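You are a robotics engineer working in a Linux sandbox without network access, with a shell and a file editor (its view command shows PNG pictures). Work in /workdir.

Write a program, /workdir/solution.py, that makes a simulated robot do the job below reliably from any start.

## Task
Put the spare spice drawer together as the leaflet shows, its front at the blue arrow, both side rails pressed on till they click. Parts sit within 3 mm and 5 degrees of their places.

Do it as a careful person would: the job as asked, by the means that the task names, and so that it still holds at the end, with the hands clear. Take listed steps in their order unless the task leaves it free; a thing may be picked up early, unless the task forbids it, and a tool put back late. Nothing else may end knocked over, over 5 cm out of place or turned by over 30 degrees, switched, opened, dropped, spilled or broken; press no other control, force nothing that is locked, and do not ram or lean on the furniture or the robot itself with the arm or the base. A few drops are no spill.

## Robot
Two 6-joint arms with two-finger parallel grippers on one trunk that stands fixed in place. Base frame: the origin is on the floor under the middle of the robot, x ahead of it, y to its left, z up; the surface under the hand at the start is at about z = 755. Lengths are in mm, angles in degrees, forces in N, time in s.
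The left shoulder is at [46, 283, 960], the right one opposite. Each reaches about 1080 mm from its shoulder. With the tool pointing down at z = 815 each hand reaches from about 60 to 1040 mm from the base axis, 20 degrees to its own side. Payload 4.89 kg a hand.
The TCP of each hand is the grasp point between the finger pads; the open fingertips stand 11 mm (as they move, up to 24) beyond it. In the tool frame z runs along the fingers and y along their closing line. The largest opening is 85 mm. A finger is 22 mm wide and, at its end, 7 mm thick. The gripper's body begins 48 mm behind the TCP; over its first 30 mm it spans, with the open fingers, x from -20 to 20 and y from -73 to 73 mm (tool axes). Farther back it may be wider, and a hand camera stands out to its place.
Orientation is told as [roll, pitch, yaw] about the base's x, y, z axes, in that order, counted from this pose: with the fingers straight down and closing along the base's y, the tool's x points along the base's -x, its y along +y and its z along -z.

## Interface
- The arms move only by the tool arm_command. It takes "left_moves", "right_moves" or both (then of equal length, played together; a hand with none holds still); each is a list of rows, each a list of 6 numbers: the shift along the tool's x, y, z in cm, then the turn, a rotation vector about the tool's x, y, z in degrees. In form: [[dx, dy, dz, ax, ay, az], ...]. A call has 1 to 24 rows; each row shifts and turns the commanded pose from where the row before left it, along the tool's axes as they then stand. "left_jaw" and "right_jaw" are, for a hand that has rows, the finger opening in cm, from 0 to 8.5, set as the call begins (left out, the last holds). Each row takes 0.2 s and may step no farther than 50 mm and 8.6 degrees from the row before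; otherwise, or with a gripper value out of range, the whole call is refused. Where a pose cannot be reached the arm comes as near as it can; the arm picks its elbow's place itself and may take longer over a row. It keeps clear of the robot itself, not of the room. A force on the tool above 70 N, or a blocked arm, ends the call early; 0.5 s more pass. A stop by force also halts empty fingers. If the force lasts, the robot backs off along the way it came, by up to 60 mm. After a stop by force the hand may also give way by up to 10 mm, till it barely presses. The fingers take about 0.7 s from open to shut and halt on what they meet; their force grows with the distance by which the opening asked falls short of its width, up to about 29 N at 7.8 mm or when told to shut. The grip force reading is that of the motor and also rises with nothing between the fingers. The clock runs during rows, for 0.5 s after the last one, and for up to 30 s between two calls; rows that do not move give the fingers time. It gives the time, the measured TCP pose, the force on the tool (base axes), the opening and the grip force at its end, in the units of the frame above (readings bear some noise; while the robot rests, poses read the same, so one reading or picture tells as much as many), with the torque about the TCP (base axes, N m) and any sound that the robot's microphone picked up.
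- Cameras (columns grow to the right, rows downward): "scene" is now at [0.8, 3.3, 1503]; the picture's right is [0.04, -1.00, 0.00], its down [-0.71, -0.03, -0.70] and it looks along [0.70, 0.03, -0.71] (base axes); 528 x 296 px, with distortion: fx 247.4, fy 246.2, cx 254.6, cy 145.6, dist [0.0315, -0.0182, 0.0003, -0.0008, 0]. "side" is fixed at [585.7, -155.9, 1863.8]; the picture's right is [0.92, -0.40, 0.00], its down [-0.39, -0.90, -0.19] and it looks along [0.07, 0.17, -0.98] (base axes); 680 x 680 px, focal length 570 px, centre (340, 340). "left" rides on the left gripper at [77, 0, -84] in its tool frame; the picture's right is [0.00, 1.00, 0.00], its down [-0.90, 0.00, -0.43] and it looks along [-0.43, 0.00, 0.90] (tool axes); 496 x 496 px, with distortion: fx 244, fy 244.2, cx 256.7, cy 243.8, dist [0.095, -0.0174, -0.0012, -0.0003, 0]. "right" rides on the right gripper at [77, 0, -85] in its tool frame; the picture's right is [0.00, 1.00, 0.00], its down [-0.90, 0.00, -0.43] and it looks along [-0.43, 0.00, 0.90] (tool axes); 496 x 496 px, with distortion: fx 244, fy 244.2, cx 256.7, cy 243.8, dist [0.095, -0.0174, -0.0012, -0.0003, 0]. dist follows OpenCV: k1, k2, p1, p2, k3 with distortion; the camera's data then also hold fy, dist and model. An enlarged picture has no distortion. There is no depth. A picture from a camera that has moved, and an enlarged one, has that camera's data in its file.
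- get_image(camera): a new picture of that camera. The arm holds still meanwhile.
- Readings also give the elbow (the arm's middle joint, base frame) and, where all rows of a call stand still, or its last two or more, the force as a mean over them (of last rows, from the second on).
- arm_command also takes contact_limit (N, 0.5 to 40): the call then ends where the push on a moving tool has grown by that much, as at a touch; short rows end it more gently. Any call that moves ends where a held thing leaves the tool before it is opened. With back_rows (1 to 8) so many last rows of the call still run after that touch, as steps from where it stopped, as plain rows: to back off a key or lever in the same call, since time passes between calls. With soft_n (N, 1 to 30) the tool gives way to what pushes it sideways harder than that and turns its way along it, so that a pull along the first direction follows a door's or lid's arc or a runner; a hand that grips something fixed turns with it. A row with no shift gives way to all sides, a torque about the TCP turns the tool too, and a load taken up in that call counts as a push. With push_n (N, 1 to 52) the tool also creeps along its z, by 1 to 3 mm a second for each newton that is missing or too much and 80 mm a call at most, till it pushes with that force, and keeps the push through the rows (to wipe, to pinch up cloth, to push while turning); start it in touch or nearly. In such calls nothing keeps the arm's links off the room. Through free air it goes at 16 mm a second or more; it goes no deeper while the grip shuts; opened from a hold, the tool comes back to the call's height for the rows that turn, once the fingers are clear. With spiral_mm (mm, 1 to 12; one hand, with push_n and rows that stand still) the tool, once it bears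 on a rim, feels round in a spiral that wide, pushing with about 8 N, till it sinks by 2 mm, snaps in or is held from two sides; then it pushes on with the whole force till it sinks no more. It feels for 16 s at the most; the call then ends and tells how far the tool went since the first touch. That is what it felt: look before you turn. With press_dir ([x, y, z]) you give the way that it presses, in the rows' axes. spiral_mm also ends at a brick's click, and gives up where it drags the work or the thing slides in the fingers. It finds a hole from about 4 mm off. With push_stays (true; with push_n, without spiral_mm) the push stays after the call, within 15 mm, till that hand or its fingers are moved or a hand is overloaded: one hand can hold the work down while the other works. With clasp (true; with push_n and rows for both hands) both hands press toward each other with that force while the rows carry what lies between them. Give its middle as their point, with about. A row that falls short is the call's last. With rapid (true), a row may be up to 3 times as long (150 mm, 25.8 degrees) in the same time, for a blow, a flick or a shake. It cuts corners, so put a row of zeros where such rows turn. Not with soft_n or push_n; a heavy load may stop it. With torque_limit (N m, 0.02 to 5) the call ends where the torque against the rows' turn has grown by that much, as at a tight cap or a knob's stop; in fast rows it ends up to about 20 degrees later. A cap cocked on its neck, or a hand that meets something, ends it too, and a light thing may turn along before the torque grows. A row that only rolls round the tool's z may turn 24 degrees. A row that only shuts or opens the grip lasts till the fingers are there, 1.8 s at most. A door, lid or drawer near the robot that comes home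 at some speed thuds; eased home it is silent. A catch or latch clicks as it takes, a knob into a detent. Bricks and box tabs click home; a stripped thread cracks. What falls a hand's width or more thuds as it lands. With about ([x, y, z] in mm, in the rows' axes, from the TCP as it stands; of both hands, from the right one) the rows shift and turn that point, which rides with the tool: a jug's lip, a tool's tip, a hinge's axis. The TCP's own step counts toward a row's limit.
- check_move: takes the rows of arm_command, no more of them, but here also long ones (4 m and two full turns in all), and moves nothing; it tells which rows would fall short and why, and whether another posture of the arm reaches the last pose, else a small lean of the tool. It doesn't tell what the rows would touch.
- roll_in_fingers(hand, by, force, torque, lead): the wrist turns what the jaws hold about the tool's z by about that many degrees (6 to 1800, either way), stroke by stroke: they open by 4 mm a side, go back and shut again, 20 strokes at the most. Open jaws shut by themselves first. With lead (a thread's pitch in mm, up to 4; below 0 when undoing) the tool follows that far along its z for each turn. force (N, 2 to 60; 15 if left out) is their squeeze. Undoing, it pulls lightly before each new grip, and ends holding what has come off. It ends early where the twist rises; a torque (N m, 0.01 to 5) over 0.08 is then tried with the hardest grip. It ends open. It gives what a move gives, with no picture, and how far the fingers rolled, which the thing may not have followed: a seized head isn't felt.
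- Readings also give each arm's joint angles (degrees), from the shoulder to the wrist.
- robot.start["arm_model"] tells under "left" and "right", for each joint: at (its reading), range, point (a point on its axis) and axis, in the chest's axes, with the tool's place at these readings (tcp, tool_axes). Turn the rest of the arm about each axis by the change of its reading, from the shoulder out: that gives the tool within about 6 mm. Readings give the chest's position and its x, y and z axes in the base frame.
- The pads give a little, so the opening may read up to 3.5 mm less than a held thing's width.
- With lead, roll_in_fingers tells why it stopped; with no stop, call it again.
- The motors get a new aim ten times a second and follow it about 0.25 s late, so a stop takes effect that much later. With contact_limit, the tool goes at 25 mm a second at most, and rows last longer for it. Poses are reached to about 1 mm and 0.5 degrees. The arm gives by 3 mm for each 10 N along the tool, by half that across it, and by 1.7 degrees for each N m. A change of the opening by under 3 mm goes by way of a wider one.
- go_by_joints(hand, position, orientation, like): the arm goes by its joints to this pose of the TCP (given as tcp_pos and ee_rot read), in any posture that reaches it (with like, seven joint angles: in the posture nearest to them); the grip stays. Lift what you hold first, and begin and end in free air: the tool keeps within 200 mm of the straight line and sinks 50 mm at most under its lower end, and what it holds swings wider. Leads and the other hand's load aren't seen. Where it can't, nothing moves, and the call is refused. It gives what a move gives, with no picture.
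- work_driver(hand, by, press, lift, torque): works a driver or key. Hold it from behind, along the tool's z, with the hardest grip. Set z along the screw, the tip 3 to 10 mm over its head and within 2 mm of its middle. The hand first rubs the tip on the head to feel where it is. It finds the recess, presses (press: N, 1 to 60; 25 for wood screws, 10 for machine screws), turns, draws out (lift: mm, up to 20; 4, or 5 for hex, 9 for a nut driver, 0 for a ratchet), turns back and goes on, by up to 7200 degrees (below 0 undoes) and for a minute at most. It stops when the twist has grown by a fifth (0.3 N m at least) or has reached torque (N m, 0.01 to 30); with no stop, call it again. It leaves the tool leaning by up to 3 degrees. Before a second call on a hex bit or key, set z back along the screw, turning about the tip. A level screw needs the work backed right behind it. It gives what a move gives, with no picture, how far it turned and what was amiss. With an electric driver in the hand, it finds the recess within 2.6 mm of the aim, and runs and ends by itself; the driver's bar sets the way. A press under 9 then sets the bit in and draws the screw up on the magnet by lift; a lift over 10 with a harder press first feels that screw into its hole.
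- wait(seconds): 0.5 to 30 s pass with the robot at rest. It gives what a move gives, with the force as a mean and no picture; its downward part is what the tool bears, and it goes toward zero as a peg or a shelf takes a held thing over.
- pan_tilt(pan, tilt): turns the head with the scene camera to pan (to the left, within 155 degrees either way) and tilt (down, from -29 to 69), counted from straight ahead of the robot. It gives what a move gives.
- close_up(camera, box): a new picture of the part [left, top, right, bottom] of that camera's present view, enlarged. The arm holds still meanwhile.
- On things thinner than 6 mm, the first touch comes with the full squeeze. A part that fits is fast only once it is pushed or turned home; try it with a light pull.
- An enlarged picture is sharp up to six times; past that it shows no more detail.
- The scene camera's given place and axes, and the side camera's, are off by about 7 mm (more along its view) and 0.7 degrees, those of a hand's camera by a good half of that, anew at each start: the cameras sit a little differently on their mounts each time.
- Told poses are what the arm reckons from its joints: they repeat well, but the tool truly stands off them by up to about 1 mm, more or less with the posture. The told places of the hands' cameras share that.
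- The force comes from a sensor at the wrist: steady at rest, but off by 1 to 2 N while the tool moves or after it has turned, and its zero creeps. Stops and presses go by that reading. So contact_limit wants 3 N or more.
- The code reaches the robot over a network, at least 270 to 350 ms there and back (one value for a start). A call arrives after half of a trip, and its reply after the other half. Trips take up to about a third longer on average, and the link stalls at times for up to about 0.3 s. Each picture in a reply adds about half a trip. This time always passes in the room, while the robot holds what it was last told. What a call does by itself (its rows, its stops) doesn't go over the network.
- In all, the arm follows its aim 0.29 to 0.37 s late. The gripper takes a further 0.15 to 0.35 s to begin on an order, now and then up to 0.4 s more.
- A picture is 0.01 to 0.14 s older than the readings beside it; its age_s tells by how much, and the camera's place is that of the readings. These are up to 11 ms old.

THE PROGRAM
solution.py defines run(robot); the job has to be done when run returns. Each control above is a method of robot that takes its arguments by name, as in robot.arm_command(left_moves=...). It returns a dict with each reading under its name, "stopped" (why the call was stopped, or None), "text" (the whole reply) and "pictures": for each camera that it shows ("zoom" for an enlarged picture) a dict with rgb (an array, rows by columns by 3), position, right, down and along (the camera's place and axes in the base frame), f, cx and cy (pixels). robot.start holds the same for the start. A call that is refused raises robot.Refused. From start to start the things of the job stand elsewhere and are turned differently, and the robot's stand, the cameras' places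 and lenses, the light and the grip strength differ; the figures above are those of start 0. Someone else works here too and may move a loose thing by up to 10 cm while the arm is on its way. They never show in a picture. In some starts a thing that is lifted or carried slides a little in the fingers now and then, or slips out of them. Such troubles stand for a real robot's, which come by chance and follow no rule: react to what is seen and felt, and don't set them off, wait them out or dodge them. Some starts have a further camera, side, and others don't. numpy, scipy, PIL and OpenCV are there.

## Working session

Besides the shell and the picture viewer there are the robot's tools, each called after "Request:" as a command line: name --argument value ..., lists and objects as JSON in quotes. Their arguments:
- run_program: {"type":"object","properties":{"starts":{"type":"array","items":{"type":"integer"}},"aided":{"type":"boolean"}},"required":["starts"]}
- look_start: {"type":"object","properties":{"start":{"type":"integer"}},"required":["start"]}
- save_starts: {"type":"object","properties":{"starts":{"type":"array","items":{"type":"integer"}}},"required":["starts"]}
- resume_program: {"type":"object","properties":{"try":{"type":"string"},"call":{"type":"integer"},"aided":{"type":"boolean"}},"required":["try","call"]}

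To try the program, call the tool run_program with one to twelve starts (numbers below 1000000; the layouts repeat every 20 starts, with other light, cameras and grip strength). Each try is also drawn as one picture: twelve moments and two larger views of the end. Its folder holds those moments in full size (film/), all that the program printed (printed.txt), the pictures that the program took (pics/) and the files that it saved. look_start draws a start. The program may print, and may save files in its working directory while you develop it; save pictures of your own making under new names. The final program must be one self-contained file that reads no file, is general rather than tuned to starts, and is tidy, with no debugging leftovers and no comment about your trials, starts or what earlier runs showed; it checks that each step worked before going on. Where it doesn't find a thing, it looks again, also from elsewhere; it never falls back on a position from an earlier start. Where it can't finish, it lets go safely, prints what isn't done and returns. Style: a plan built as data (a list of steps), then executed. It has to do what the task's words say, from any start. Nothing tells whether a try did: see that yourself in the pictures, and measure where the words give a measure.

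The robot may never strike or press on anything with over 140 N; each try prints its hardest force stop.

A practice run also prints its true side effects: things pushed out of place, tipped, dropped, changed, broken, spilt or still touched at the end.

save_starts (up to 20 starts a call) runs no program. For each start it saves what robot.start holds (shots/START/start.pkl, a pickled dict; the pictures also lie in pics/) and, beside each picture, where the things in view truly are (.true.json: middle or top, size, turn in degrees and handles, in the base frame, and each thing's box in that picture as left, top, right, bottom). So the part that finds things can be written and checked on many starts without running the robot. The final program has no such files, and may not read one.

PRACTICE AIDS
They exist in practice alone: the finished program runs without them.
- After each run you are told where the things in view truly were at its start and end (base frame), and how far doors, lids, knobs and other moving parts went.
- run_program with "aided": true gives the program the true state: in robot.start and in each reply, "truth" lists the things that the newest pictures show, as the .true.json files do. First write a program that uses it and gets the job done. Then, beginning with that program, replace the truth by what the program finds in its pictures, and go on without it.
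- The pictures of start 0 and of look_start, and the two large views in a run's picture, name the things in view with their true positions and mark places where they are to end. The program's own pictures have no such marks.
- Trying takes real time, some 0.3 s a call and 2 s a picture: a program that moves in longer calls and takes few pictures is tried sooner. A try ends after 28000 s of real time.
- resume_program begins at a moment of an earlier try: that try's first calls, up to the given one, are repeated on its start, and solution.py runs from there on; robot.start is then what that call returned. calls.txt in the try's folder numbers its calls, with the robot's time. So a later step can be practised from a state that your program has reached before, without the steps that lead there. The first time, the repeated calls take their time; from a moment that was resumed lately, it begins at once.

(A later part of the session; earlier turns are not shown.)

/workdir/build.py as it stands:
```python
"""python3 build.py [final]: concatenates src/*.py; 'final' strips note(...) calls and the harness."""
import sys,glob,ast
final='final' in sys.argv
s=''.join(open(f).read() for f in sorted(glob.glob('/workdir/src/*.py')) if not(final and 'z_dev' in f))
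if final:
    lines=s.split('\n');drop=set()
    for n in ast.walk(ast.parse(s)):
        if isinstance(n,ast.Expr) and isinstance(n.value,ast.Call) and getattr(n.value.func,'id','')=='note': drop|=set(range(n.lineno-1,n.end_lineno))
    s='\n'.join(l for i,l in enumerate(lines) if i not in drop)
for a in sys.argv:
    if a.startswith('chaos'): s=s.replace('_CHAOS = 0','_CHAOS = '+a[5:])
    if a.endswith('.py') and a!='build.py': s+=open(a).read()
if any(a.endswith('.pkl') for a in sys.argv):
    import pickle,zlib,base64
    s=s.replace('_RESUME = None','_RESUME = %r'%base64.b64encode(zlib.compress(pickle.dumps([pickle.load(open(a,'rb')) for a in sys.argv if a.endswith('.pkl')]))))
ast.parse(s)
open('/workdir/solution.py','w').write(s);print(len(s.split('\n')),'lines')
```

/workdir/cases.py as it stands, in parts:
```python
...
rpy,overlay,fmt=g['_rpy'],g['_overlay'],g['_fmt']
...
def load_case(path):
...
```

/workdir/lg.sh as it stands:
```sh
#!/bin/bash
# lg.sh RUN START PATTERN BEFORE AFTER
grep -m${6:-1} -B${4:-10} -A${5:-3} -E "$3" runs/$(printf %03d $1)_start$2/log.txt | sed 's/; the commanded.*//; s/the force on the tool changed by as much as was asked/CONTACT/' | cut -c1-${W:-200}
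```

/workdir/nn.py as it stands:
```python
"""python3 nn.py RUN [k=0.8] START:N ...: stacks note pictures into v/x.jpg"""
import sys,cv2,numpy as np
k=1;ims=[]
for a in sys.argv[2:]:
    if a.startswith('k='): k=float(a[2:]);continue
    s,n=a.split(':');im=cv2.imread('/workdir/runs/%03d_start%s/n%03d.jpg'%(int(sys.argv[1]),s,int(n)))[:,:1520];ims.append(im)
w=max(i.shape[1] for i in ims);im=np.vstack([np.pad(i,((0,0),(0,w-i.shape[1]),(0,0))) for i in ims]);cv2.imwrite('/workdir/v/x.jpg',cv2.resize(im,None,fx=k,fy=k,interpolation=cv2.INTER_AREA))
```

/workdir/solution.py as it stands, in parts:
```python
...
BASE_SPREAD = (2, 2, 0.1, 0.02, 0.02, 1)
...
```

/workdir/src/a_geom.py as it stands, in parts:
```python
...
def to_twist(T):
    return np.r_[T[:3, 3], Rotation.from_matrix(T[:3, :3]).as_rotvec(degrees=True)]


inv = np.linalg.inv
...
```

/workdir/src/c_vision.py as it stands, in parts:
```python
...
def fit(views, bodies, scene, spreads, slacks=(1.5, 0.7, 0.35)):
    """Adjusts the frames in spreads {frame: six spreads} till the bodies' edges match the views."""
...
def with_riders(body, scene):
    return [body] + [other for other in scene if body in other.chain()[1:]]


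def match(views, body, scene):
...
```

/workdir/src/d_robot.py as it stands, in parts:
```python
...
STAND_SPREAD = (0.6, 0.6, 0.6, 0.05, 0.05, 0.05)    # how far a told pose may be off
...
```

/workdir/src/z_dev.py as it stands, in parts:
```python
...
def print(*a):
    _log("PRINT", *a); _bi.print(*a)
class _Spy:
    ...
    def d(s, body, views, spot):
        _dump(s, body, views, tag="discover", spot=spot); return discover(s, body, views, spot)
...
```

```bash
cd /workdir && cp -r src old/src_025 && python3 build.py
```

```text
2186 lines
```

Request:
run_program --starts '[124,125,126,127,128,129,130,131,132,136,138,139]'

```text
start 124: the program ran to its end; ended at 779 s after 335 calls; force stops 0; side effects: none; picture: runs/025_start124/film.png
truly, at the start (base frame, mm): drawer base middle [719.0, -9.0, 784.0], turned -72.0 degrees; back panel middle [797.0, 279.0, 790.0], turned -88.0 degrees; drawer front middle [801.0, -337.0, 806.0], turned -84.0 degrees; lengthwise divider middle [744.0, 277.0, 784.0], turned -88.0 degrees; cross divider middle [689.0, 275.0, 784.0], turned -88.0 degrees; cross divider middle [634.0, 273.0, 784.0], turned -88.0 degrees; cross divider middle [579.0, 270.0, 784.0], turned -88.0 degrees; bar handle middle [711.0, -347.0, 793.0], turned -84.0 degrees; label clip middle [600.0, -204.0, 766.0], turned 39.0 degrees; side rail middle [582.0, -362.0, 780.0], turned 6.0 degrees; side rail middle [632.0, -371.0, 789.0], turned -8.0 degrees; panel rack middle [689.0, 275.0, 762.0], turned -88.0 degrees; leaflet middle [964.0, 193.0, 888.0], turned -91.0 degrees; fittings rack middle [697.0, -349.0, 778.0], turned -84.0 degrees
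truly, at the end (base frame, mm): drawer base middle [719.0, -9.0, 784.0], turned -72.0 degrees; back panel middle [802.0, 17.0, 792.0], turned -72.0 degrees; drawer front middle [624.0, -39.0, 801.0], turned -72.0 degrees; lengthwise divider middle [719.0, -10.0, 786.0], turned 18.0 degrees; cross divider middle [678.0, -23.0, 786.0], turned -72.0 degrees; cross divider middle [718.0, -9.0, 786.0], turned -72.0 degrees; cross divider middle [759.0, 4.0, 786.0], turned -72.0 degrees; bar handle middle [599.0, -48.0, 827.0], turned -72.0 degrees; label clip middle [614.0, -42.0, 836.0], turned 108.0 degrees; side rail middle [687.0, 90.0, 822.0], turned 108.0 degrees; side rail middle [751.0, -108.0, 822.0], turned 108.0 degrees; fittings rack middle [697.0, -349.0, 778.0], turned -84.0 degrees
While trying to fit the lengthwise divider: the part has left the left hand
The drawer is put together.

start 125: the program ran to its end; ended at 1140 s after 420 calls; force stops 0; side effects: none; picture: runs/025_start125/film.png
truly, at the start (base frame, mm): drawer base middle [712.0, 112.0, 784.0], turned -164.0 degrees; back panel middle [845.0, 380.0, 790.0], turned -113.0 degrees; drawer front middle [888.0, -171.0, 806.0], turned -64.0 degrees; lengthwise divider middle [797.0, 401.0, 784.0], turned -113.0 degrees; cross divider middle [746.0, 422.0, 784.0], turned -113.0 degrees; cross divider middle [696.0, 444.0, 784.0], turned -113.0 degrees; cross divider middle [646.0, 466.0, 784.0], turned -113.0 degrees; bar handle middle [806.0, -211.0, 793.0], turned -64.0 degrees; label clip middle [898.0, 54.0, 766.0], turned -113.0 degrees; side rail middle [690.0, -268.0, 780.0], turned 26.0 degrees; side rail middle [735.0, -246.0, 780.0], turned 26.0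 degrees; panel rack middle [746.0, 422.0, 762.0], turned -113.0 degrees; fittings rack middle [794.0, -217.0, 778.0], turned -64.0 degrees; leaflet middle [1019.0, 334.0, 888.0], turned -89.0 degrees
truly, at the end (base frame, mm): drawer base middle [711.0, 112.0, 784.0], turned -164.0 degrees; back panel middle [735.0, 28.0, 792.0], turned -165.0 degrees; drawer front middle [685.0, 208.0, 801.0], turned -164.0 degrees; lengthwise divider middle [712.0, 112.0, 786.0], turned -74.0 degrees; cross divider middle [700.0, 153.0, 786.0], turned -164.0 degrees; cross divider middle [711.0, 112.0, 786.0], turned -165.0 degrees; cross divider middle [723.0, 71.0, 786.0], turned -164.0 degrees; bar handle middle [678.0, 233.0, 827.0], turned -164.0 degrees; label clip middle [682.0, 218.0, 836.0], turned -164.0 degrees; side rail middle [812.0, 140.0, 822.0], turned 15.0 degrees; side rail middle [611.0, 84.0, 822.0], turned -164.0 degrees; panel rack middle [746.0, 422.0, 762.0], turned -113.0 degrees
While trying to fit the drawer front: the part has left the right hand
The drawer is put together.

start 126: the program ran to its end; ended at 1258 s after 459 calls; force stops 0; side effects: none; picture: runs/025_start126/film.png
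truly, at the start (base frame, mm): drawer base middle [794.0, 45.0, 784.0], turned -87.0 degrees; back panel middle [836.0, 385.0, 790.0], turned -93.0 degrees; drawer front middle [881.0, -358.0, 806.0], turned -118.0 degrees; lengthwise divider middle [784.0, 387.0, 784.0], turned -93.0 degrees; cross divider middle [729.0, 390.0, 784.0], turned -93.0 degrees; cross divider middle [674.0, 392.0, 784.0], turned -93.0 degrees; cross divider middle [619.0, 395.0, 784.0], turned -93.0 degrees; bar handle middle [800.0, -316.0, 793.0], turned -118.0 degrees; label clip middle [648.0, 82.0, 766.0], turned 115.0 degrees; side rail middle [686.0, -256.0, 780.0], turned -28.0 degrees; side rail middle [730.0, -279.0, 780.0], turned -28.0 degrees; panel rack middle [729.0, 390.0, 762.0], turned -93.0 degrees; fittings rack middle [788.0, -309.0, 778.0], turned -118.0 degrees
truly, at the end (base frame, mm): drawer base middle [794.0, 45.0, 784.0], turned -87.0 degrees; back panel middle [881.0, 49.0, 792.0], turned -87.0 degrees; drawer front middle [695.0, 39.0, 801.0], turned -87.0 degrees; lengthwise divider middle [794.0, 45.0, 786.0], turned 3.0 degrees; cross divider middle [751.0, 42.0, 786.0], turned -87.0 degrees; cross divider middle [794.0, 44.0, 786.0], turned -87.0 degrees; cross divider middle [836.0, 48.0, 786.0], turned 93.0 degrees; bar handle middle [668.0, 37.0, 827.0], turned -87.0 degrees; label clip middle [685.0, 38.0, 836.0], turned -87.0 degrees; side rail middle [788.0, 149.0, 822.0], turned -87.0 degrees; side rail middle [799.0, -59.0, 822.0], turned -87.0 degrees; panel rack middle [727.0, 390.0, 762.0], turned -93.0 degrees
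While trying to fit the right side rail: the right side rail does not lie as it seemed to
While trying to fit the bar handle: the base is not where it was
While trying to fit the bar handle: the base is not where it was
While trying to fit the bar handle: the base is not where it was
The drawer is put together.

start 127: the program ran to its end; ended at 804 s after 324 calls; force stops 0; side effects: none; picture: runs/025_start127/film.png
truly, at the start (base frame, mm): drawer base middle [682.0, -9.0, 784.0], turned -175.0 degrees; back panel middle [758.0, 365.0, 790.0], turned -106.0 degrees; drawer front middle [846.0, -320.0, 806.0], turned -105.0 degrees; lengthwise divider middle [708.0, 379.0, 784.0], turned -106.0 degrees; cross divider middle [655.0, 394.0, 784.0], turned -106.0 degrees; cross divider middle [602.0, 409.0, 784.0], turned -106.0 degrees; cross divider middle [549.0, 424.0, 784.0], turned -106.0 degrees; bar handle middle [758.0, -296.0, 793.0], turned -105.0 degrees; label clip middle [518.0, -64.0, 766.0], turned 135.0 degrees; side rail middle [634.0, -262.0, 780.0], turned -15.0 degrees; side rail middle [682.0, -275.0, 780.0], turned -15.0 degrees; panel rack middle [655.0, 394.0, 762.0], turned -106.0 degrees; fittings rack middle [745.0, -292.0, 778.0], turned -105.0 degrees; leaflet middle [922.0, 256.0, 888.0], turned -91.0 degrees
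truly, at the end (base frame, mm): drawer base middle [682.0, -9.0, 784.0], turned -176.0 degrees; back panel middle [689.0, -96.0, 792.0], turned -176.0 degrees; drawer front middle [675.0, 90.0, 801.0], turned -176.0 degrees; lengthwise divider middle [682.0, -9.0, 786.0], turned 95.0 degrees; cross divider middle [679.0, 33.0, 786.0], turned -176.0 degrees; cross divider middle [682.0, -9.0, 786.0], turned -176.0 degrees; cross divider middle [685.0, -52.0, 786.0], turned -176.0 degrees; bar handle middle [673.0, 116.0, 827.0], turned -176.0 degrees; label clip middle [673.0, 101.0, 836.0], turned -176.0 degrees; side rail middle [786.0, -1.0, 822.0], turned -176.0 degrees; side rail middle [578.0, -17.0, 822.0], turned 4.0 degrees; panel rack middle [654.0, 394.0, 762.0], turned -106.0 degrees
The drawer is put together.

start 128: the program ran to its end; ended at 824 s after 314 calls; force stops 0; side effects: none; picture: runs/025_start128/film.png
truly, at the start (base frame, mm): drawer base middle [747.0, 59.0, 784.0], turned -177.0 degrees; back panel middle [838.0, 343.0, 790.0], turned -94.0 degrees; drawer front middle [921.0, -283.0, 806.0], turned -81.0 degrees; lengthwise divider middle [786.0, 347.0, 784.0], turned -94.0 degrees; cross divider middle [731.0, 350.0, 784.0], turned -94.0 degrees; cross divider middle [676.0, 353.0, 784.0], turned -94.0 degrees; cross divider middle [621.0, 357.0, 784.0], turned -94.0 degrees; bar handle middle [831.0, -297.0, 793.0], turned -81.0 degrees; label clip middle [973.0, -50.0, 766.0], turned 60.0 degrees; side rail middle [704.0, -316.0, 780.0], turned 9.0 degrees; side rail middle [753.0, -309.0, 780.0], turned 9.0 degrees; fittings rack middle [817.0, -299.0, 778.0], turned -81.0 degrees; panel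 rack middle [731.0, 350.0, 762.0], turned -94.0 degrees
truly, at the end (base frame, mm): drawer base middle [747.0, 59.0, 784.0], turned -177.0 degrees; back panel middle [752.0, -28.0, 792.0], turned -177.0 degrees; drawer front middle [741.0, 158.0, 801.0], turned -177.0 degrees; lengthwise divider middle [747.0, 59.0, 786.0], turned -87.0 degrees; cross divider middle [745.0, 102.0, 786.0], turned -177.0 degrees; cross divider middle [746.0, 59.0, 786.0], turned -177.0 degrees; cross divider middle [749.0, 16.0, 786.0], turned -177.0 degrees; bar handle middle [740.0, 185.0, 827.0], turned -177.0 degrees; label clip middle [741.0, 169.0, 836.0], turned 3.0 degrees; side rail middle [851.0, 65.0, 822.0], turned 3.0 degrees; side rail middle [643.0, 53.0, 822.0], turned -177.0 degrees; panel rack middle [735.0, 350.0, 762.0], turned -93.0 degrees
The drawer is put together.

start 129: the program ran to its end; ended at 1014 s after 375 calls; force stops 0; side effects: none; picture: runs/025_start129/film.png
truly, at the start (base frame, mm): drawer base middle [722.0, 10.0, 784.0], turned 96.0 degrees; back panel middle [802.0, 306.0, 790.0], turned -109.0 degrees; drawer front middle [815.0, -310.0, 806.0], turned -93.0 degrees; lengthwise divider middle [753.0, 322.0, 784.0], turned -109.0 degrees; cross divider middle [700.0, 340.0, 784.0], turned -109.0 degrees; cross divider middle [648.0, 358.0, 784.0], turned -109.0 degrees; cross divider middle [596.0, 375.0, 784.0], turned -109.0 degrees; bar handle middle [724.0, -306.0, 793.0], turned -93.0 degrees; label clip middle [582.0, -167.0, 766.0], turned 172.0 degrees; side rail middle [596.0, -299.0, 780.0], turned -3.0 degrees; side rail middle [664.0, -317.0, 787.0], turned -13.0 degrees; fittings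 rack middle [710.0, -305.0, 778.0], turned -93.0 degrees; panel rack middle [700.0, 340.0, 762.0], turned -109.0 degrees; leaflet middle [970.0, 187.0, 888.0], turned -89.0 degrees
truly, at the end (base frame, mm): drawer base middle [722.0, 10.0, 784.0], turned 96.0 degrees; back panel middle [635.0, 0.0, 792.0], turned 96.0 degrees; drawer front middle [821.0, 21.0, 801.0], turned 96.0 degrees; lengthwise divider middle [722.0, 10.0, 786.0], turned -174.0 degrees; cross divider middle [765.0, 15.0, 786.0], turned 96.0 degrees; cross divider middle [722.0, 10.0, 786.0], turned 96.0 degrees; cross divider middle [679.0, 6.0, 786.0], turned 97.0 degrees; bar handle middle [847.0, 24.0, 827.0], turned 96.0 degrees; label clip middle [831.0, 22.0, 836.0], turned -84.0 degrees; side rail middle [734.0, -93.0, 822.0], turned -84.0 degrees; side rail middle [711.0, 113.0, 822.0], turned -84.0 degrees; panel rack middle [702.0, 340.0, 762.0], turned -109.0 degrees; fittings rack middle [711.0, -305.0, 778.0], turned -93.0 degrees
While trying to fit the label clip: the label clip is not where it was
The drawer is put together.

start 130: the program ran to its end; ended at 756 s after 328 calls; force stops 0; side effects: none; picture: runs/025_start130/film.png
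truly, at the start (base frame, mm): drawer base middle [635.0, 52.0, 784.0], turned -96.0 degrees; back panel middle [806.0, 347.0, 790.0], turned -78.0 degrees; drawer front middle [800.0, -182.0, 806.0], turned -86.0 degrees; lengthwise divider middle [755.0, 337.0, 784.0], turned -78.0 degrees; cross divider middle [701.0, 325.0, 784.0], turned -78.0 degrees; cross divider middle [647.0, 314.0, 784.0], turned -78.0 degrees; cross divider middle [593.0, 303.0, 784.0], turned -78.0 degrees; bar handle middle [710.0, -188.0, 793.0], turned -86.0 degrees; label clip middle [916.0, -70.0, 766.0], turned 58.0 degrees; side rail middle [581.0, -196.0, 780.0], turned 4.0 degrees; side rail middle [631.0, -193.0, 780.0], turned 4.0 degrees; fittings rack middle [696.0, -189.0, 778.0], turned -86.0 degrees; panel rack middle [701.0, 325.0, 762.0], turned -78.0 degrees
truly, at the end (base frame, mm): drawer base middle [635.0, 52.0, 784.0], turned -96.0 degrees; back panel middle [722.0, 42.0, 792.0], turned -96.0 degrees; drawer front middle [536.0, 62.0, 801.0], turned -96.0 degrees; lengthwise divider middle [635.0, 52.0, 786.0], turned -6.0 degrees; cross divider middle [592.0, 57.0, 786.0], turned -96.0 degrees; cross divider middle [635.0, 52.0, 786.0], turned -96.0 degrees; cross divider middle [677.0, 47.0, 786.0], turned -96.0 degrees; bar handle middle [510.0, 65.0, 827.0], turned -96.0 degrees; label clip middle [526.0, 64.0, 836.0], turned 84.0 degrees; side rail middle [646.0, 155.0, 822.0], turned -96.0 degrees; side rail middle [624.0, -51.0, 822.0], turned -96.0 degrees; panel rack middle [701.0, 325.0, 762.0], turned -78.0 degrees
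The drawer is put together.

start 131: the program ran to its end; ended at 997 s after 374 calls; force stops 0; side effects: none; picture: runs/025_start131/film.png
truly, at the start (base frame, mm): drawer base middle [642.0, 89.0, 784.0], turned 8.0 degrees; back panel middle [761.0, 398.0, 790.0], turned -88.0 degrees; drawer front middle [836.0, -247.0, 806.0], turned -115.0 degrees; lengthwise divider middle [709.0, 396.0, 784.0], turned -88.0 degrees; cross divider middle [654.0, 394.0, 784.0], turned -88.0 degrees; cross divider middle [599.0, 393.0, 784.0], turned -88.0 degrees; cross divider middle [544.0, 391.0, 784.0], turned -88.0 degrees; bar handle middle [754.0, -208.0, 793.0], turned -115.0 degrees; label clip middle [843.0, 9.0, 766.0], turned -41.0 degrees; side rail middle [637.0, -153.0, 780.0], turned -25.0 degrees; side rail middle [682.0, -175.0, 780.0], turned -25.0 degrees; fittings rack middle [741.0, -202.0, 778.0], turned -115.0 degrees; panel rack middle [654.0, 394.0, 762.0], turned -88.0 degrees
truly, at the end (base frame, mm): drawer base middle [642.0, 89.0, 784.0], turned 8.0 degrees; back panel middle [630.0, 175.0, 792.0], turned 8.0 degrees; drawer front middle [656.0, -10.0, 801.0], turned 8.0 degrees; lengthwise divider middle [642.0, 89.0, 786.0], turned 98.0 degrees; cross divider middle [648.0, 46.0, 786.0], turned -172.0 degrees; cross divider middle [642.0, 88.0, 786.0], turned 8.0 degrees; cross divider middle [636.0, 131.0, 786.0], turned 8.0 degrees; bar handle middle [659.0, -36.0, 827.0], turned 8.0 degrees; label clip middle [657.0, -20.0, 836.0], turned 8.0 degrees; side rail middle [539.0, 74.0, 822.0], turned 8.0 degrees; side rail middle [745.0, 104.0, 822.0], turned -172.0 degrees; panel rack middle [653.0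, 394.0, 762.0], turned -88.0 degrees
While trying to fit the left side rail: the part has left the right hand
The drawer is put together.

start 132: the program ran to its end; ended at 1232 s after 564 calls; force stops 0; side effects: none; picture: runs/025_start132/film.png
truly, at the start (base frame, mm): drawer base middle [724.0, 22.0, 784.0], turned -85.0 degrees; back panel middle [797.0, 309.0, 790.0], turned -116.0 degrees; drawer front middle [882.0, -284.0, 806.0], turned -85.0 degrees; lengthwise divider middle [750.0, 332.0, 784.0], turned -116.0 degrees; cross divider middle [700.0, 356.0, 784.0], turned -116.0 degrees; cross divider middle [651.0, 380.0, 784.0], turned -116.0 degrees; cross divider middle [601.0, 404.0, 784.0], turned -116.0 degrees; bar handle middle [792.0, -291.0, 793.0], turned -85.0 degrees; label clip middle [570.0, -33.0, 766.0], turned -147.0 degrees; side rail middle [663.0, -303.0, 780.0], turned 5.0 degrees; side rail middle [713.0, -298.0, 780.0], turned 5.0 degrees; fittings rack middle [778.0, -293.0, 778.0], turned -85.0 degrees; panel rack middle [700.0, 356.0, 762.0], turned -116.0 degrees
truly, at the end (base frame, mm): drawer base middle [724.0, 22.0, 784.0], turned -85.0 degrees; back panel middle [812.0, 29.0, 792.0], turned -85.0 degrees; drawer front middle [626.0, 13.0, 801.0], turned -85.0 degrees; lengthwise divider middle [725.0, 22.0, 786.0], turned -175.0 degrees; cross divider middle [700.0, 356.0, 784.0], turned -116.0 degrees; cross divider middle [651.0, 380.0, 784.0], turned -116.0 degrees; cross divider middle [570.0, 220.0, 778.0], turned -25.0 degrees; bar handle middle [792.0, -291.0, 793.0], turned -85.0 degrees; label clip middle [571.0, -180.0, 766.0], turned -147.0 degrees; side rail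 middle [663.0, -303.0, 780.0], turned 5.0 degrees; side rail middle [713.0, -298.0, 780.0], turned 5.0 degrees; panel rack middle [700.0, 356.0, 762.0], turned -116.0 degrees
While trying to fit the rear cross divider: the rear cross divider does not go home
While trying to fit the rear cross divider: the rear cross divider does not go home
While trying to fit the rear cross divider: the rear cross divider does not go home
While trying to fit the rear cross divider: the rear cross divider does not go home
Not done: fit the rear cross divider; fit the middle cross divider; fit the front cross divider; fit the left side rail; fit the right side rail; fit the bar handle; fit the label clip; look the drawer over; make sure that the back panel is still home; make sure that the drawer front is still home; make sure that the lengthwise divider is still home

start 136: the program ran to its end; ended at 934 s after 381 calls; force stops 0; side effects: none; picture: runs/025_start136/film.png
truly, at the start (base frame, mm): drawer base middle [678.0, 44.0, 784.0], turned 79.0 degrees; back panel middle [800.0, 306.0, 790.0], turned -98.0 degrees; drawer front middle [790.0, -282.0, 806.0], turned -90.0 degrees; lengthwise divider middle [748.0, 313.0, 784.0], turned -98.0 degrees; cross divider middle [694.0, 321.0, 784.0], turned -98.0 degrees; cross divider middle [639.0, 329.0, 784.0], turned -98.0 degrees; cross divider middle [585.0, 336.0, 784.0], turned -98.0 degrees; bar handle middle [699.0, -282.0, 793.0], turned -90.0 degrees; label clip middle [943.0, -273.0, 766.0], turned 65.0 degrees; side rail middle [570.0, -281.0, 780.0], turned 0.0 degrees; side rail middle [620.0, -282.0, 780.0], turned 0.0 degrees; fittings rack middle [685.0, -282.0, 778.0], turned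 -90.0 degrees; panel rack middle [694.0, 321.0, 762.0], turned -98.0 degrees; leaflet middle [959.0, 184.0, 888.0], turned -88.0 degrees
truly, at the end (base frame, mm): drawer base middle [678.0, 44.0, 784.0], turned 79.0 degrees; back panel middle [592.0, 60.0, 792.0], turned 79.0 degrees; drawer front middle [776.0, 26.0, 801.0], turned 79.0 degrees; lengthwise divider middle [678.0, 44.0, 786.0], turned 169.0 degrees; cross divider middle [720.0, 36.0, 786.0], turned 79.0 degrees; cross divider middle [678.0, 44.0, 786.0], turned 79.0 degrees; cross divider middle [636.0, 52.0, 786.0], turned 79.0 degrees; bar handle middle [801.0, 21.0, 827.0], turned 79.0 degrees; label clip middle [786.0, 24.0, 836.0], turned 79.0 degrees; side rail middle [659.0, -58.0, 822.0], turned -100.0 degrees; side rail middle [697.0, 146.0, 822.0], turned -101.0 degrees; panel rack middle [693.0, 321.0, 762.0], turned -98.0 degrees; fittings rack middle [685.0, -282.0, 778.0], turned -90.0 degrees
While trying to fit the drawer front: the part has left the right hand
The drawer is put together.

start 138: the program ran to its end; ended at 776 s after 357 calls; force stops 0; side effects: none; picture: runs/025_start138/film.png
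truly, at the start (base frame, mm): drawer base middle [724.0, -52.0, 784.0], turned -93.0 degrees; back panel middle [817.0, 201.0, 790.0], turned -89.0 degrees; drawer front middle [808.0, -389.0, 806.0], turned -101.0 degrees; lengthwise divider middle [765.0, 200.0, 784.0], turned -89.0 degrees; cross divider middle [710.0, 198.0, 784.0], turned -89.0 degrees; cross divider middle [655.0, 197.0, 784.0], turned -89.0 degrees; cross divider middle [600.0, 195.0, 784.0], turned -89.0 degrees; bar handle middle [718.0, -372.0, 793.0], turned -101.0 degrees; label clip middle [575.0, -149.0, 766.0], turned -128.0 degrees; side rail middle [592.0, -348.0, 780.0], turned -11.0 degrees; side rail middle [641.0, -358.0, 780.0], turned -11.0 degrees; fittings rack middle [705.0, -370.0, 778.0], turned -101.0 degrees; panel rack middle [710.0, 198.0, 762.0], turned -89.0 degrees
truly, at the end (base frame, mm): drawer base middle [724.0, -52.0, 784.0], turned -94.0 degrees; back panel middle [811.0, -58.0, 792.0], turned -94.0 degrees; drawer front middle [625.0, -46.0, 801.0], turned -94.0 degrees; lengthwise divider middle [724.0, -52.0, 786.0], turned -4.0 degrees; cross divider middle [681.0, -49.0, 786.0], turned -94.0 degrees; cross divider middle [723.0, -52.0, 786.0], turned -94.0 degrees; cross divider middle [766.0, -55.0, 786.0], turned -94.0 degrees; bar handle middle [598.0, -45.0, 827.0], turned -94.0 degrees; label clip middle [614.0, -45.0, 836.0], turned -93.0 degrees; side rail middle [730.0, 52.0, 822.0], turned -93.0 degrees; side rail middle [717.0, -156.0, 822.0], turned -93.0 degrees; fittings rack middle [705.0, -370.0, 778.0], turned -101.0 degrees
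The drawer is put together.

start 139: the program ran to its end; ended at 909 s after 327 calls; force stops 0; side effects: none; picture: runs/025_start139/film.png
truly, at the start (base frame, mm): drawer base middle [563.0, 57.0, 784.0], turned -172.0 degrees; back panel middle [658.0, 403.0, 790.0], turned -81.0 degrees; drawer front middle [667.0, -255.0, 806.0], turned -86.0 degrees; lengthwise divider middle [606.0, 395.0, 784.0], turned -81.0 degrees; cross divider middle [552.0, 386.0, 784.0], turned -81.0 degrees; cross divider middle [497.0, 377.0, 784.0], turned -81.0 degrees; cross divider middle [443.0, 368.0, 784.0], turned -81.0 degrees; bar handle middle [576.0, -261.0, 793.0], turned -86.0 degrees; label clip middle [575.0, -124.0, 766.0], turned -21.0 degrees; side rail middle [447.0, -270.0, 780.0], turned 4.0 degrees; side rail middle [497.0, -266.0, 780.0], turned 4.0 degrees; leaflet middle [820.0, 255.0, 888.0], turned -91.0 degrees; panel rack middle [552.0, 386.0, 762.0], turned -81.0 degrees; fittings rack middle [562.0, -262.0, 778.0], turned -86.0 degrees
truly, at the end (base frame, mm): drawer base middle [563.0, 56.0, 784.0], turned -172.0 degrees; back panel middle [575.0, -31.0, 792.0], turned -172.0 degrees; drawer front middle [548.0, 154.0, 801.0], turned -172.0 degrees; lengthwise divider middle [563.0, 56.0, 786.0], turned -82.0 degrees; cross divider middle [556.0, 98.0, 786.0], turned -172.0 degrees; cross divider middle [563.0, 56.0, 786.0], turned -172.0 degrees; cross divider middle [569.0, 13.0, 786.0], turned 8.0 degrees; bar handle middle [545.0, 180.0, 827.0], turned -172.0 degrees; label clip middle [546.0, 165.0, 836.0], turned 8.0 degrees; side rail middle [666.0, 71.0, 822.0], turned -172.0 degrees; side rail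 middle [460.0, 41.0, 822.0], turned -172.0 degrees; panel rack middle [551.0, 385.0, 762.0], turned -81.0 degrees; fittings rack middle [562.0, -262.0, 778.0], turned -86.0 degrees
The drawer is put together.
```

```bash
cd /workdir; W=150 ./lg.sh 25 132 "hold rear cross" 3 34 | grep -v "settle base"
```

```text
  c132 t315 L n6  [724.4, 21.4, 856.9] [0.1, -0.2, 4.7] F [0.1, 0.2, -0.2] w 12.80
#73 671s settle lengthwise divider [0.31 -0.25 7.59 0.01 -0.38 -89.89] True M(0.80 0.69)
#74 672s seated lengthwise divider [0.32 -0.07 -0.41] 0.39
#75 672s hold rear cross divider left 18 [0.00 -22.00 42.41 127.28 -127.28 0.00]
  c136 t321 L n14 {'jaw': 3.0} [590.1, 384.3, 858.5] [-0.5, 0.0, 64.1] F [-0.1, -2.3, -1.7] w 30.10
#76 682s settle rear cross divider [-110.64 -0.15 4.87 -0.23 0.73 0.07] True M(0.76 0.52)
  c140 t325 L n4 {'jaw': 2.3} [591.6, 385.2, 841.0] [0.0, 0.3, 64.0] F [0.4, -2.0, -1.8] w 22.70
  c141 t329 L n12 {'contact_limit': 8} [591.8, 385.4, 801.3] [0.0, 0.3, 64.0] F [-0.1, -0.5, 0.4] w 22.70
  c142 t331 L n4 {'jaw': 0.0} [591.8, 385.4, 801.4] [0.0, 0.2, 64.5] F [-0.2, 0.0, 0.2] w 4.80
  c143 t335 L n13  [591.8, 385.2, 905.8] [0.3, 0.5, 64.5] F [-0.2, -0.1, -0.2] w 4.80
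  c144 t339 L n17  [769.0, 3.7, 904.6] [-0.2, 0.1, 94.6] F [-0.1, -0.7, -1.0] w 4.80
  c145 t341 R n4 {'jaw': 8.5} [688.0, -192.4, 1002.5] [0.1, -48.1, 70.1] F [-1.3, -0.6, -0.7] w 85.10
#77 712s settle rear cross divider [-21.19 0.02 40.98 -179.94 0.94 -89.91] True M(0.87 0.73)
#79 716s watch rear cross divider [-21.41 0.02 40.25 -179.89 1.02 -89.96] M(0.87 0.73) [0.68 -0.26 101.94 0.03 -1.18 -0.18]
  c149 t346 L n7  [769.3, 4.0, 859.7] [0.8, 0.2, 94.5] F [-0.2, -1.2, -0.9] w 4.80
#80 726s settle rear cross divider [-21.65 0.28 40.20 -179.87 0.47 -90.16] True M(0.86 0.69)
#82 730s watch rear cross divider [-21.58 0.31 40.42 -179.84 0.40 -90.16] M(0.86 0.69) [0.05 0.01 57.04 0.01 0.43 -0.10]
  c153 t352 L n3  [769.3, 4.0, 859.7] [0.8, 0.2, 94.5] F [0.1, -0.9, -1.1] w 4.80
  c154 t354 L n7  [769.3, 4.1, 902.8] [0.8, 0.2, 94.5] F [0.4, -1.0, -1.8] w 4.80
  c155 t360 L n24  [765.2, 42.4, 903.0] [0.3, -0.1, -65.3] F [-0.7, 4.9, 3.2] w 4.80
  c156 t362 L n5  [764.6, 47.2, 903.2] [0.6, 0.3, -85.1] F [-0.8, 5.2, 4.0] w 4.80
  c157 t364 R n6 {'jaw': 8.5} [719.1, -106.4, 1006.3] [-0.3, -35.9, 70.1] F [-1.4, 0.5, -0.9] w 85.10
#83 759s settle rear cross divider [-21.34 -0.19 40.46 -179.84 -0.67 -90.21] True M(0.84 0.70)
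#85 762s watch rear cross divider [-21.79 -0.55 40.49 -179.60 -0.51 -90.05] M(0.84 0.69) [0.33 -0.31 100.34 0.07 1.08 0.19]
  c161 t370 L n7  [765.4, 47.0, 860.3] [-0.5, 0.3, -85.1] F [-1.2, 5.8, 4.3] w 4.80
#86 772s settle rear cross divider [-21.72 -0.10 40.53 -179.60 -0.33 -90.05] True M(0.85 0.69)
#88 773s watch rear cross divider [-21.86 -0.11 40.44 -179.65 -0.30 -90.10] M(0.86 0.70) [-0.17 -0.69 57.34 0.02 -0.22 0.23]
  c165 t375 L n3  [765.5, 45.7, 860.2] [0.0, 0.4, -85.6] F [-1.0, 5.7, 3.8] w 4.80
  c166 t377 L n7  [765.3, 46.3, 903.2] [0.0, 0.4, -85.6] F [-1.0, 5.7, 4.0] w 4.80
  c167 t381 R n15  [449.5, -519.9, 1059.7] [0.1, 0.1, -0.1] F [0.0, 2.1, 0.6] w 85.10
  c168 t387 L n24  [768.2, 8.1, 902.7] [-0.2, 0.2, 74.5] F [0.0, -0.3, -1.2] w 4.80
  c169 t389 L n5  [769.1, 3.5, 903.4] [-0.1, 0.3, 94.8] F [-0.1, -1.2, -1.3] w 4.80
  c170 t394 R n17 {'jaw': 8.5} [687.6, -192.4, 1002.3] [0.1, -48.0, 69.5] F [-2.4, 0.0, -0.4] w 85.10
#89 807s settle rear cross divider [-21.31 0.44 40.59 -179.77 0.78 -90.06] True M(0.85 0.76)
```

```bash
cd /workdir && grep -E "settle base|PRINT|hold " runs/025_start126/log.txt | sed -E 's/ [0-9]+s / /; s/\[.*\] //; s/settle base //' | cut -c1-52 | sed -n '20,75p' | paste - - | column -t -s$'\t'
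```

```text
bash: column: command not found
```

```bash
cd /workdir && grep -E "settle base|PRINT|hold " runs/025_start126/log.txt | sed -E 's/ [0-9]+s / /; s/\[.*\] ?//; s/settle base //' | cut -c1-34 | sed -n '22,70p' | paste - - - ; ls runs/025_start126/case*; grep -h "settle base" runs/025_start*/log.txt runs/020_start*/log.txt | python3 -c "
import sys,re,numpy as np
r=[]
for l in sys.stdin:
    m=[tuple(map(float,x)) for x in re.findall(r'M\(([\d.]+) ([\d.]+)\)',l)]
    r.append(max(m,key=lambda a:a[0]+a[1]/3))
r=np.array(r);print(len(r),np.percentile(r,[0,1,2,5,10,50],axis=0).round(2).T)"
```

```text
#100 hold front cross divider left	#103 True M(0.57 0.43) M(0.57 0.43	#106 True M(0.66 0.52)
#110 True M(0.65 0.39) M(0.65 0.39	#114 hold left side rail right 18 	#117 True M(0.55 0.38) M(0.55 0.38
#120 True M(0.55 0.33) M(0.55 0.33	#124 True M(0.51 0.33) M(0.51 0.33	#127 True M(0.51 0.32) M(0.51 0.32
#131 True M(0.54 0.34) M(0.54 0.34	#134 True M(0.52 0.33) M(0.52 0.33	#138 True M(0.54 0.33) M(0.53 0.30
#141 True M(0.53 0.32) M(0.53 0.32	#144 True M(0.52 0.30) M(0.52 0.30	#149 hold right side rail right 18
PRINT While trying to fit the righ	#151 True M(0.83 0.52)	#154 hold right side rail right 18
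#157 True M(0.62 0.49) M(0.62 0.49	#160 True M(0.67 0.52)	#163 True M(0.68 0.53)
#166 True M(0.66 0.51)	#171 hold bar handle right 9 	#174 False M(0.40 0.23) M(0.40 0.2
PRINT While trying to fit the bar 	#175 True M(0.79 0.51)	#178 False M(0.41 0.25) M(0.41 0.2
PRINT While trying to fit the bar 	#179 True M(0.84 0.55)	#181 hold bar handle right 18 
#184 False M(0.42 0.27) M(0.44 0.2	PRINT While trying to fit the bar 	#185 True M(0.83 0.55)
#187 hold bar handle left 18 	#190 True M(0.72 0.49) M(0.72 0.49	#193 True M(0.71 0.60)
#197 True M(0.71 0.57)	#201 True M(0.71 0.59)	#205 hold label clip right 18 
#208 True M(0.52 0.31) M(0.52 0.31	#211 True M(0.71 0.54)	#215 True M(0.75 0.64)
#219 True M(0.67 0.59)	PRINT The drawer is put together.	
runs/025_start126/case075_hand.pkl
runs/025_start126/case175_confirm.pkl
runs/025_start126/case179_confirm.pkl
runs/025_start126/case185_confirm.pkl
834 [[0.41 0.52 0.54 0.6  0.64 0.71]
 [0.2  0.29 0.33 0.45 0.48 0.58]]
```

```bash
cd /workdir && python3 nn.py 025 k=0.75 126:174 126:124; sed -n '/^Match = /,/^def search/p' src/c_vision.py | head -70; cat cases.py
```

```text
Match = namedtuple("Match", "share weakest firmness evidence", defaults=(0, 0, 0, 0))
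SHORT_EDGE = np.diag([10.0, 10, 10, 1, 1, 1])    # as much as one short edge tells of a pose


def with_riders(body, scene):
    return [body] + [other for other in scene if body in other.chain()[1:]]


def match(views, body, scene):
    found, expected = np.zeros((2, 6, 6))
    matched = total = 0.0
    for trace in traces_of(views, with_riders(body, scene), scene, 1.5):
        trust = trace.misfit(0.5)[1]
        J = trace.leverage([body])
        found += J.T * (trust * trace.weight) @ J
        expected += J.T * trace.weight @ J
        matched, total = matched + trust @ trace.weight, total + trace.weight.sum()
    return Match(matched / (total + SHORT_EDGE[0, 0]), eigvalsh(found + 0.4 * SHORT_EDGE, expected + SHORT_EDGE)[0],
                 eigvalsh(found, SHORT_EDGE)[0], matched - 0.4 * total)


# ---------------------------------------------------------------------------------- searching


class Probes:
    """A few edge and surface samples of a body and of what rides on it, in the body's frame."""

    def __init__(self, root, group, most):
        pieces = [Body(body.name, body.shape, inv(root.world) @ body.world) for body in group]
        edges, skins = [], []
        for piece in pieces:
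            edge, T, R = piece.shape.edges[0], piece.local, piece.local[:3, :3]
            points, normals, colours = piece.shape.skin
            edges.append((apply(T, edge.points), edge.tangents @ R.T, edge.normals @ R.T, edge.radii))
            skins.append((apply(T, points), normals @ R.T, colours))
        self.edge = Edge(*(f[spread_over(len(f), most)] for f in map(np.concatenate, zip(*edges))))
        self.points, self.normals, self.colours = (f[spread_over(len(f), most // 2)]
                                                   for f in map(np.concatenate, zip(*skins)))
        self.middle = self.edge.points.mean(0)
        self.sights = unit(np.array([p for p in itertools.product(range(-2, 3), repeat=3) if 2 in np.abs(p)]))
        points = np.r_[self.edge.points, self.points]
        on_rod = ~np.r_[self.edge.normals[:, 0], self.normals].any(1)
        self.open = np.array([on_rod | (np.min([p.cast(eye, points - eye, -0.5) for p in pieces], 0) > 1)
                              for eye in self.middle + 500 * self.sights])

    def open_to(self, eyes):
        """For each eye, the edge and the surface samples that the body itself doesn't hide."""
        return np.split(self.open[((eyes - self.middle) @ self.sights.T).argmax(1)], [len(self.edge.points)], 1)


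class Clues:
    """What one view says about where a body is; what the other things in it account for says nothing."""

    def __init__(self, view, probes, others, near):
        self.view, self.probes = view, probes
        self.scale = norm(near - view.eye) / view.f
        columns, rows = np.meshgrid(*(np.arange(0, n + 4, 4) for n in view.size))
        rays = view.rays(np.c_[columns.ravel(), rows.ravel()])
        depths = [body.cast(view.eye, rays, 0).reshape(rows.shape) for body in others + view.blinds]
        nearest = np.min(depths, 0).clip(max=1e4)
        self.depth = cv2.dilate(nearest, np.ones((2, 2)), anchor=(0, 0))
        known_edges = np.zeros(view.size[::-1], np.uint8)
        for trace in traces_of([view], others, others, 0):
            half = trace.normals[:, ::-1] * [1, -1] * SAMPLE_STEP / 2 / trace.scale[:, None]
            strokes = np.rint(np.stack([trace.pixels - half, trace.pixels + half], 1)).astype(np.int32)
            cv2.polylines(known_edges, strokes, False, 1, 2)
        self.to_edge = [cv2.distanceTransform(known_edges | ~edges, cv2.DIST_L2, 3) for edges in view.edge_maps]
        masks = {name: view.is_colour(name, view.tones) for name in COLOURS}
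        known_colour, cells = masks["metal"], tuple((np.indices(view.size[::-1]) + 2) // 4)
        for body, depth in zip(others, depths):
"""Loads the dumped vision cases (runs/*/case*.pkl)."""
import os;os.environ['OPENBLAS_NUM_THREADS']='1'
import sys,glob,pickle,time,types,cv2,numpy as np
cv2.setNumThreads(1)
sys.modules['sol']=types.ModuleType('sol');g=sys.modules['sol'].__dict__
for f in sorted(glob.glob('/workdir/src/*.py')): exec(compile(open(f).read().replace('\n_wrap()\n','\n'),f,'exec'),g)
globals().update({k:v for k,v in g.items() if not k.startswith('__') and k not in('print','run')})
rpy,overlay,fmt=g['_rpy'],g['_overlay'],g['_fmt']
NOTES=[]
g['note']=lambda tag,body,views,scene,*a:NOTES.append((tag,body and body.world,a))
class Offline(Assembly):
    def shoot(s,*a): return []
START=pickle.load(open('/workdir/shots/0/start.pkl','rb'))
def load_case(path):
    c=pickle.load(open(path,'rb'));j=Offline(types.SimpleNamespace(start=START));j.table.local=pose(z=c['level']);j.calibrated=True
    for n,(T,p) in c['things'].items(): j.things[n].put(T)
    for n,(T,p) in c['things'].items():
        if p: j.things[n].put(T,j.things[p])
    views=[]
    for v in c['views']:
        T=v['world'];cam=types.SimpleNamespace(name=v['name'],stand=Frame(T,anchor=T),mount=Frame(np.eye(4)),white=v['white'])
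        pic=dict(rgb=cv2.imdecode(v['png'],1),f=v['f'],cx=v['centre'][0]+.5,cy=v['centre'][1]+.5,position=T[:3,3],right=T[:3,0],down=T[:3,1],along=T[:3,2])
        views.append(View(pic,cam,[Body(n,Shape([Box(*b) for b in B],[Rod(*r) for r in R]),W) for n,W,B,R in v['blinds']]))
    return c,j,j.things[c['body']],views
def show(j,body,views,name='',out=None):
    im=np.hstack([overlay(v,[body] if body in j.scene else [],j.scene,name) for v in views[:3]])[...,::-1]
    if out: cv2.imwrite(out,im)
    return im
def stack(ims,out='/workdir/v/x.jpg',k=1):
    w=max(i.shape[1] for i in ims);im=np.vstack([np.pad(i,((0,0),(0,w-i.shape[1]),(0,0))) for i in ims]);cv2.imwrite(out,cv2.resize(im,None,fx=k,fy=k,interpolation=cv2.INTER_AREA))
def solve(path):
    c,j,body,views=load_case(path);NOTES.clear();t=time.time()
    if c['tag']=='discover': ok=j.discover(body,views,c['spot'])
    elif c['tag']=='confirm': ok=j.confirm(body,views,*c['args'])
    else:
        arm=j.arms[0];arm.tool=Frame(c['tool']);arm.held=body;body.put(body.world,arm.tool);arm.width=c.get('width',0);ok=j.see_in_hand(arm,views)
    tag,T,a=[n for n in NOTES if n[0]=='settle'][0];ms=[m for m in a if isinstance(m,Match)];k=int(np.argmax([m.share+m.weakest/3 for m in ms]))
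    print(path.replace('/workdir/','').replace('runs/','').replace('_start','/').replace('case','').replace('.pkl',''),c['body'][:12],len(views),'OK ' if ok else 'no ','%ds'%(time.time()-t),np.round(rpy(T)).astype(int),fmt(ms[k]),'#%d'%k,flush=True)
    body.put(T);return j,body,views
if __name__=='__main__':
    for p in sys.argv[1:]: solve(p)
```

View /workdir/v/x.jpg

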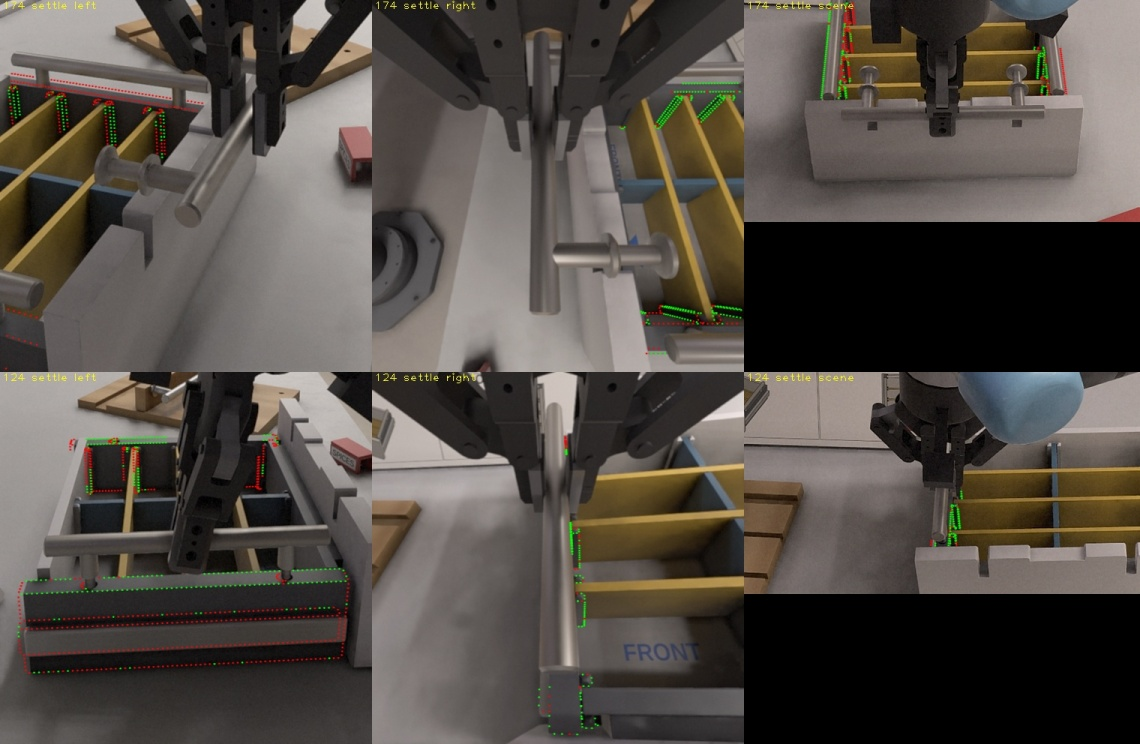

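```bash
cd /workdir && cat > t9.py <<'EOF'
from cases import *
for p in sys.argv[1:]:
    for sched in ((0.8,0.35),(1.2,0.6,0.35),(2,1.2,0.6,0.35)):
        c,j,body,views=load_case(p);m0=match(views,body,j.scene)
        fit(views,[body],j.scene,{body:BASE_SPREAD,**{v.stand:STAND_SPREAD for v in views}},sched)
        print(sched,fmt(m0),fmt(match(views,body,j.scene)),[fmt(match([v],body,j.scene)) for v in views],[np.round(to_twist(inv(v.stand.anchor)@v.stand.local)[:3],1).tolist() for v in views])
    c,j,body,views=load_case(p)
    fit(views,with_riders(body,j.scene),j.scene,{body:BASE_SPREAD,**{v.stand:STAND_SPREAD for v in views}},(1.2,0.6))
    print('riders',fmt(match(views,body,j.scene)),[fmt(match([v],body,j.scene)) for v in views],[np.round(to_twist(inv(v.stand.anchor)@v.stand.local)[:3],1).tolist() for v in views])
EOF
python3 t9.py runs/025_start126/case175_confirm.pkl; grep -E "calibrated" runs/025_start126/log.txt | cut -c1-260; W=130 ./lg.sh 25 126 "hold left side" 0 62 | grep -E "watch|pushed|seated" | sed -E 's/left side rail \[[^]]*\]//'
```

```text
(0.8, 0.35) M(0.37 0.21) M(0.77 0.67) ['M(0.75 0.52)', 'M(0.76 0.65)', 'M(0.80 0.52)'] [[0.6, 1.2, -0.0], [0.3, 0.3, 0.5], [0.3, -0.2, -0.6]]
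(1.2, 0.6, 0.35) M(0.37 0.21) M(0.76 0.67) ['M(0.75 0.52)', 'M(0.75 0.64)', 'M(0.79 0.51)'] [[0.5, 1.2, -0.0], [0.4, 0.3, 0.5], [0.3, -0.2, -0.5]]
(2, 1.2, 0.6, 0.35) M(0.37 0.21) M(0.76 0.67) ['M(0.75 0.52)', 'M(0.75 0.64)', 'M(0.79 0.51)'] [[0.5, 1.2, -0.0], [0.4, 0.3, 0.5], [0.3, -0.2, -0.5]]
riders M(0.78 0.68) ['M(0.75 0.52)', 'M(0.79 0.70)', 'M(0.82 0.53)'] [[0.7, 1.1, -0.3], [0.3, 0.0, 0.7], [0.5, -0.2, -0.9]]
#12 167s calibrated base [793.35 46.20 755.84 0.00 0.00 3.02] [7.00 0.00] M(0.76 0.70) 1.05 [0.99 -1.87 5.69 -0.36 -0.48 0.05] [2.99 2.50 -0.14 0.07 0.22 0.24] [-2.18 -2.90 -12.82 -0.26 0.02 0.22]
#118 1272s watch  M(0.74 0.55) [-0.79 -3.19 60.15 -0.08 -6.39 -0.29]
#121 1337s watch  M(0.76 0.56) [0.17 0.56 15.71 0.08 0.45 -0.18]
#122 1355s pushed 0 11.54
#125 1398s watch  M(0.75 0.51) [-0.64 -1.05 9.48 -0.14 -0.72 0.13]
#128 1452s watch  M(0.77 0.60) [-0.13 0.12 16.41 -0.08 -0.56 0.10]
#129 1473s pushed 0 11.89
#132 1525s watch  M(0.77 0.58) [0.23 -0.66 8.84 -0.07 0.07 -0.07]
#135 1587s watch  M(0.74 0.58) [-0.13 -0.03 16.30 -0.05 -0.69 -0.08]
#136 1601s pushed 0 12.23
#139 1619s watch  M(0.75 0.56) [-1.37 -0.03 9.40 0.00 -1.55 0.04]
#142 1662s watch  M(0.74 0.54) [-0.45 0.10 15.74 -0.08 -1.03 0.04]
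#145 1700s watch  M(0.76 0.61) [0.84 0.12 15.28 -0.15 0.91 -0.07]
#146 1711s pushed 0 3.44 snap
#148 1720s seated  0.66
```

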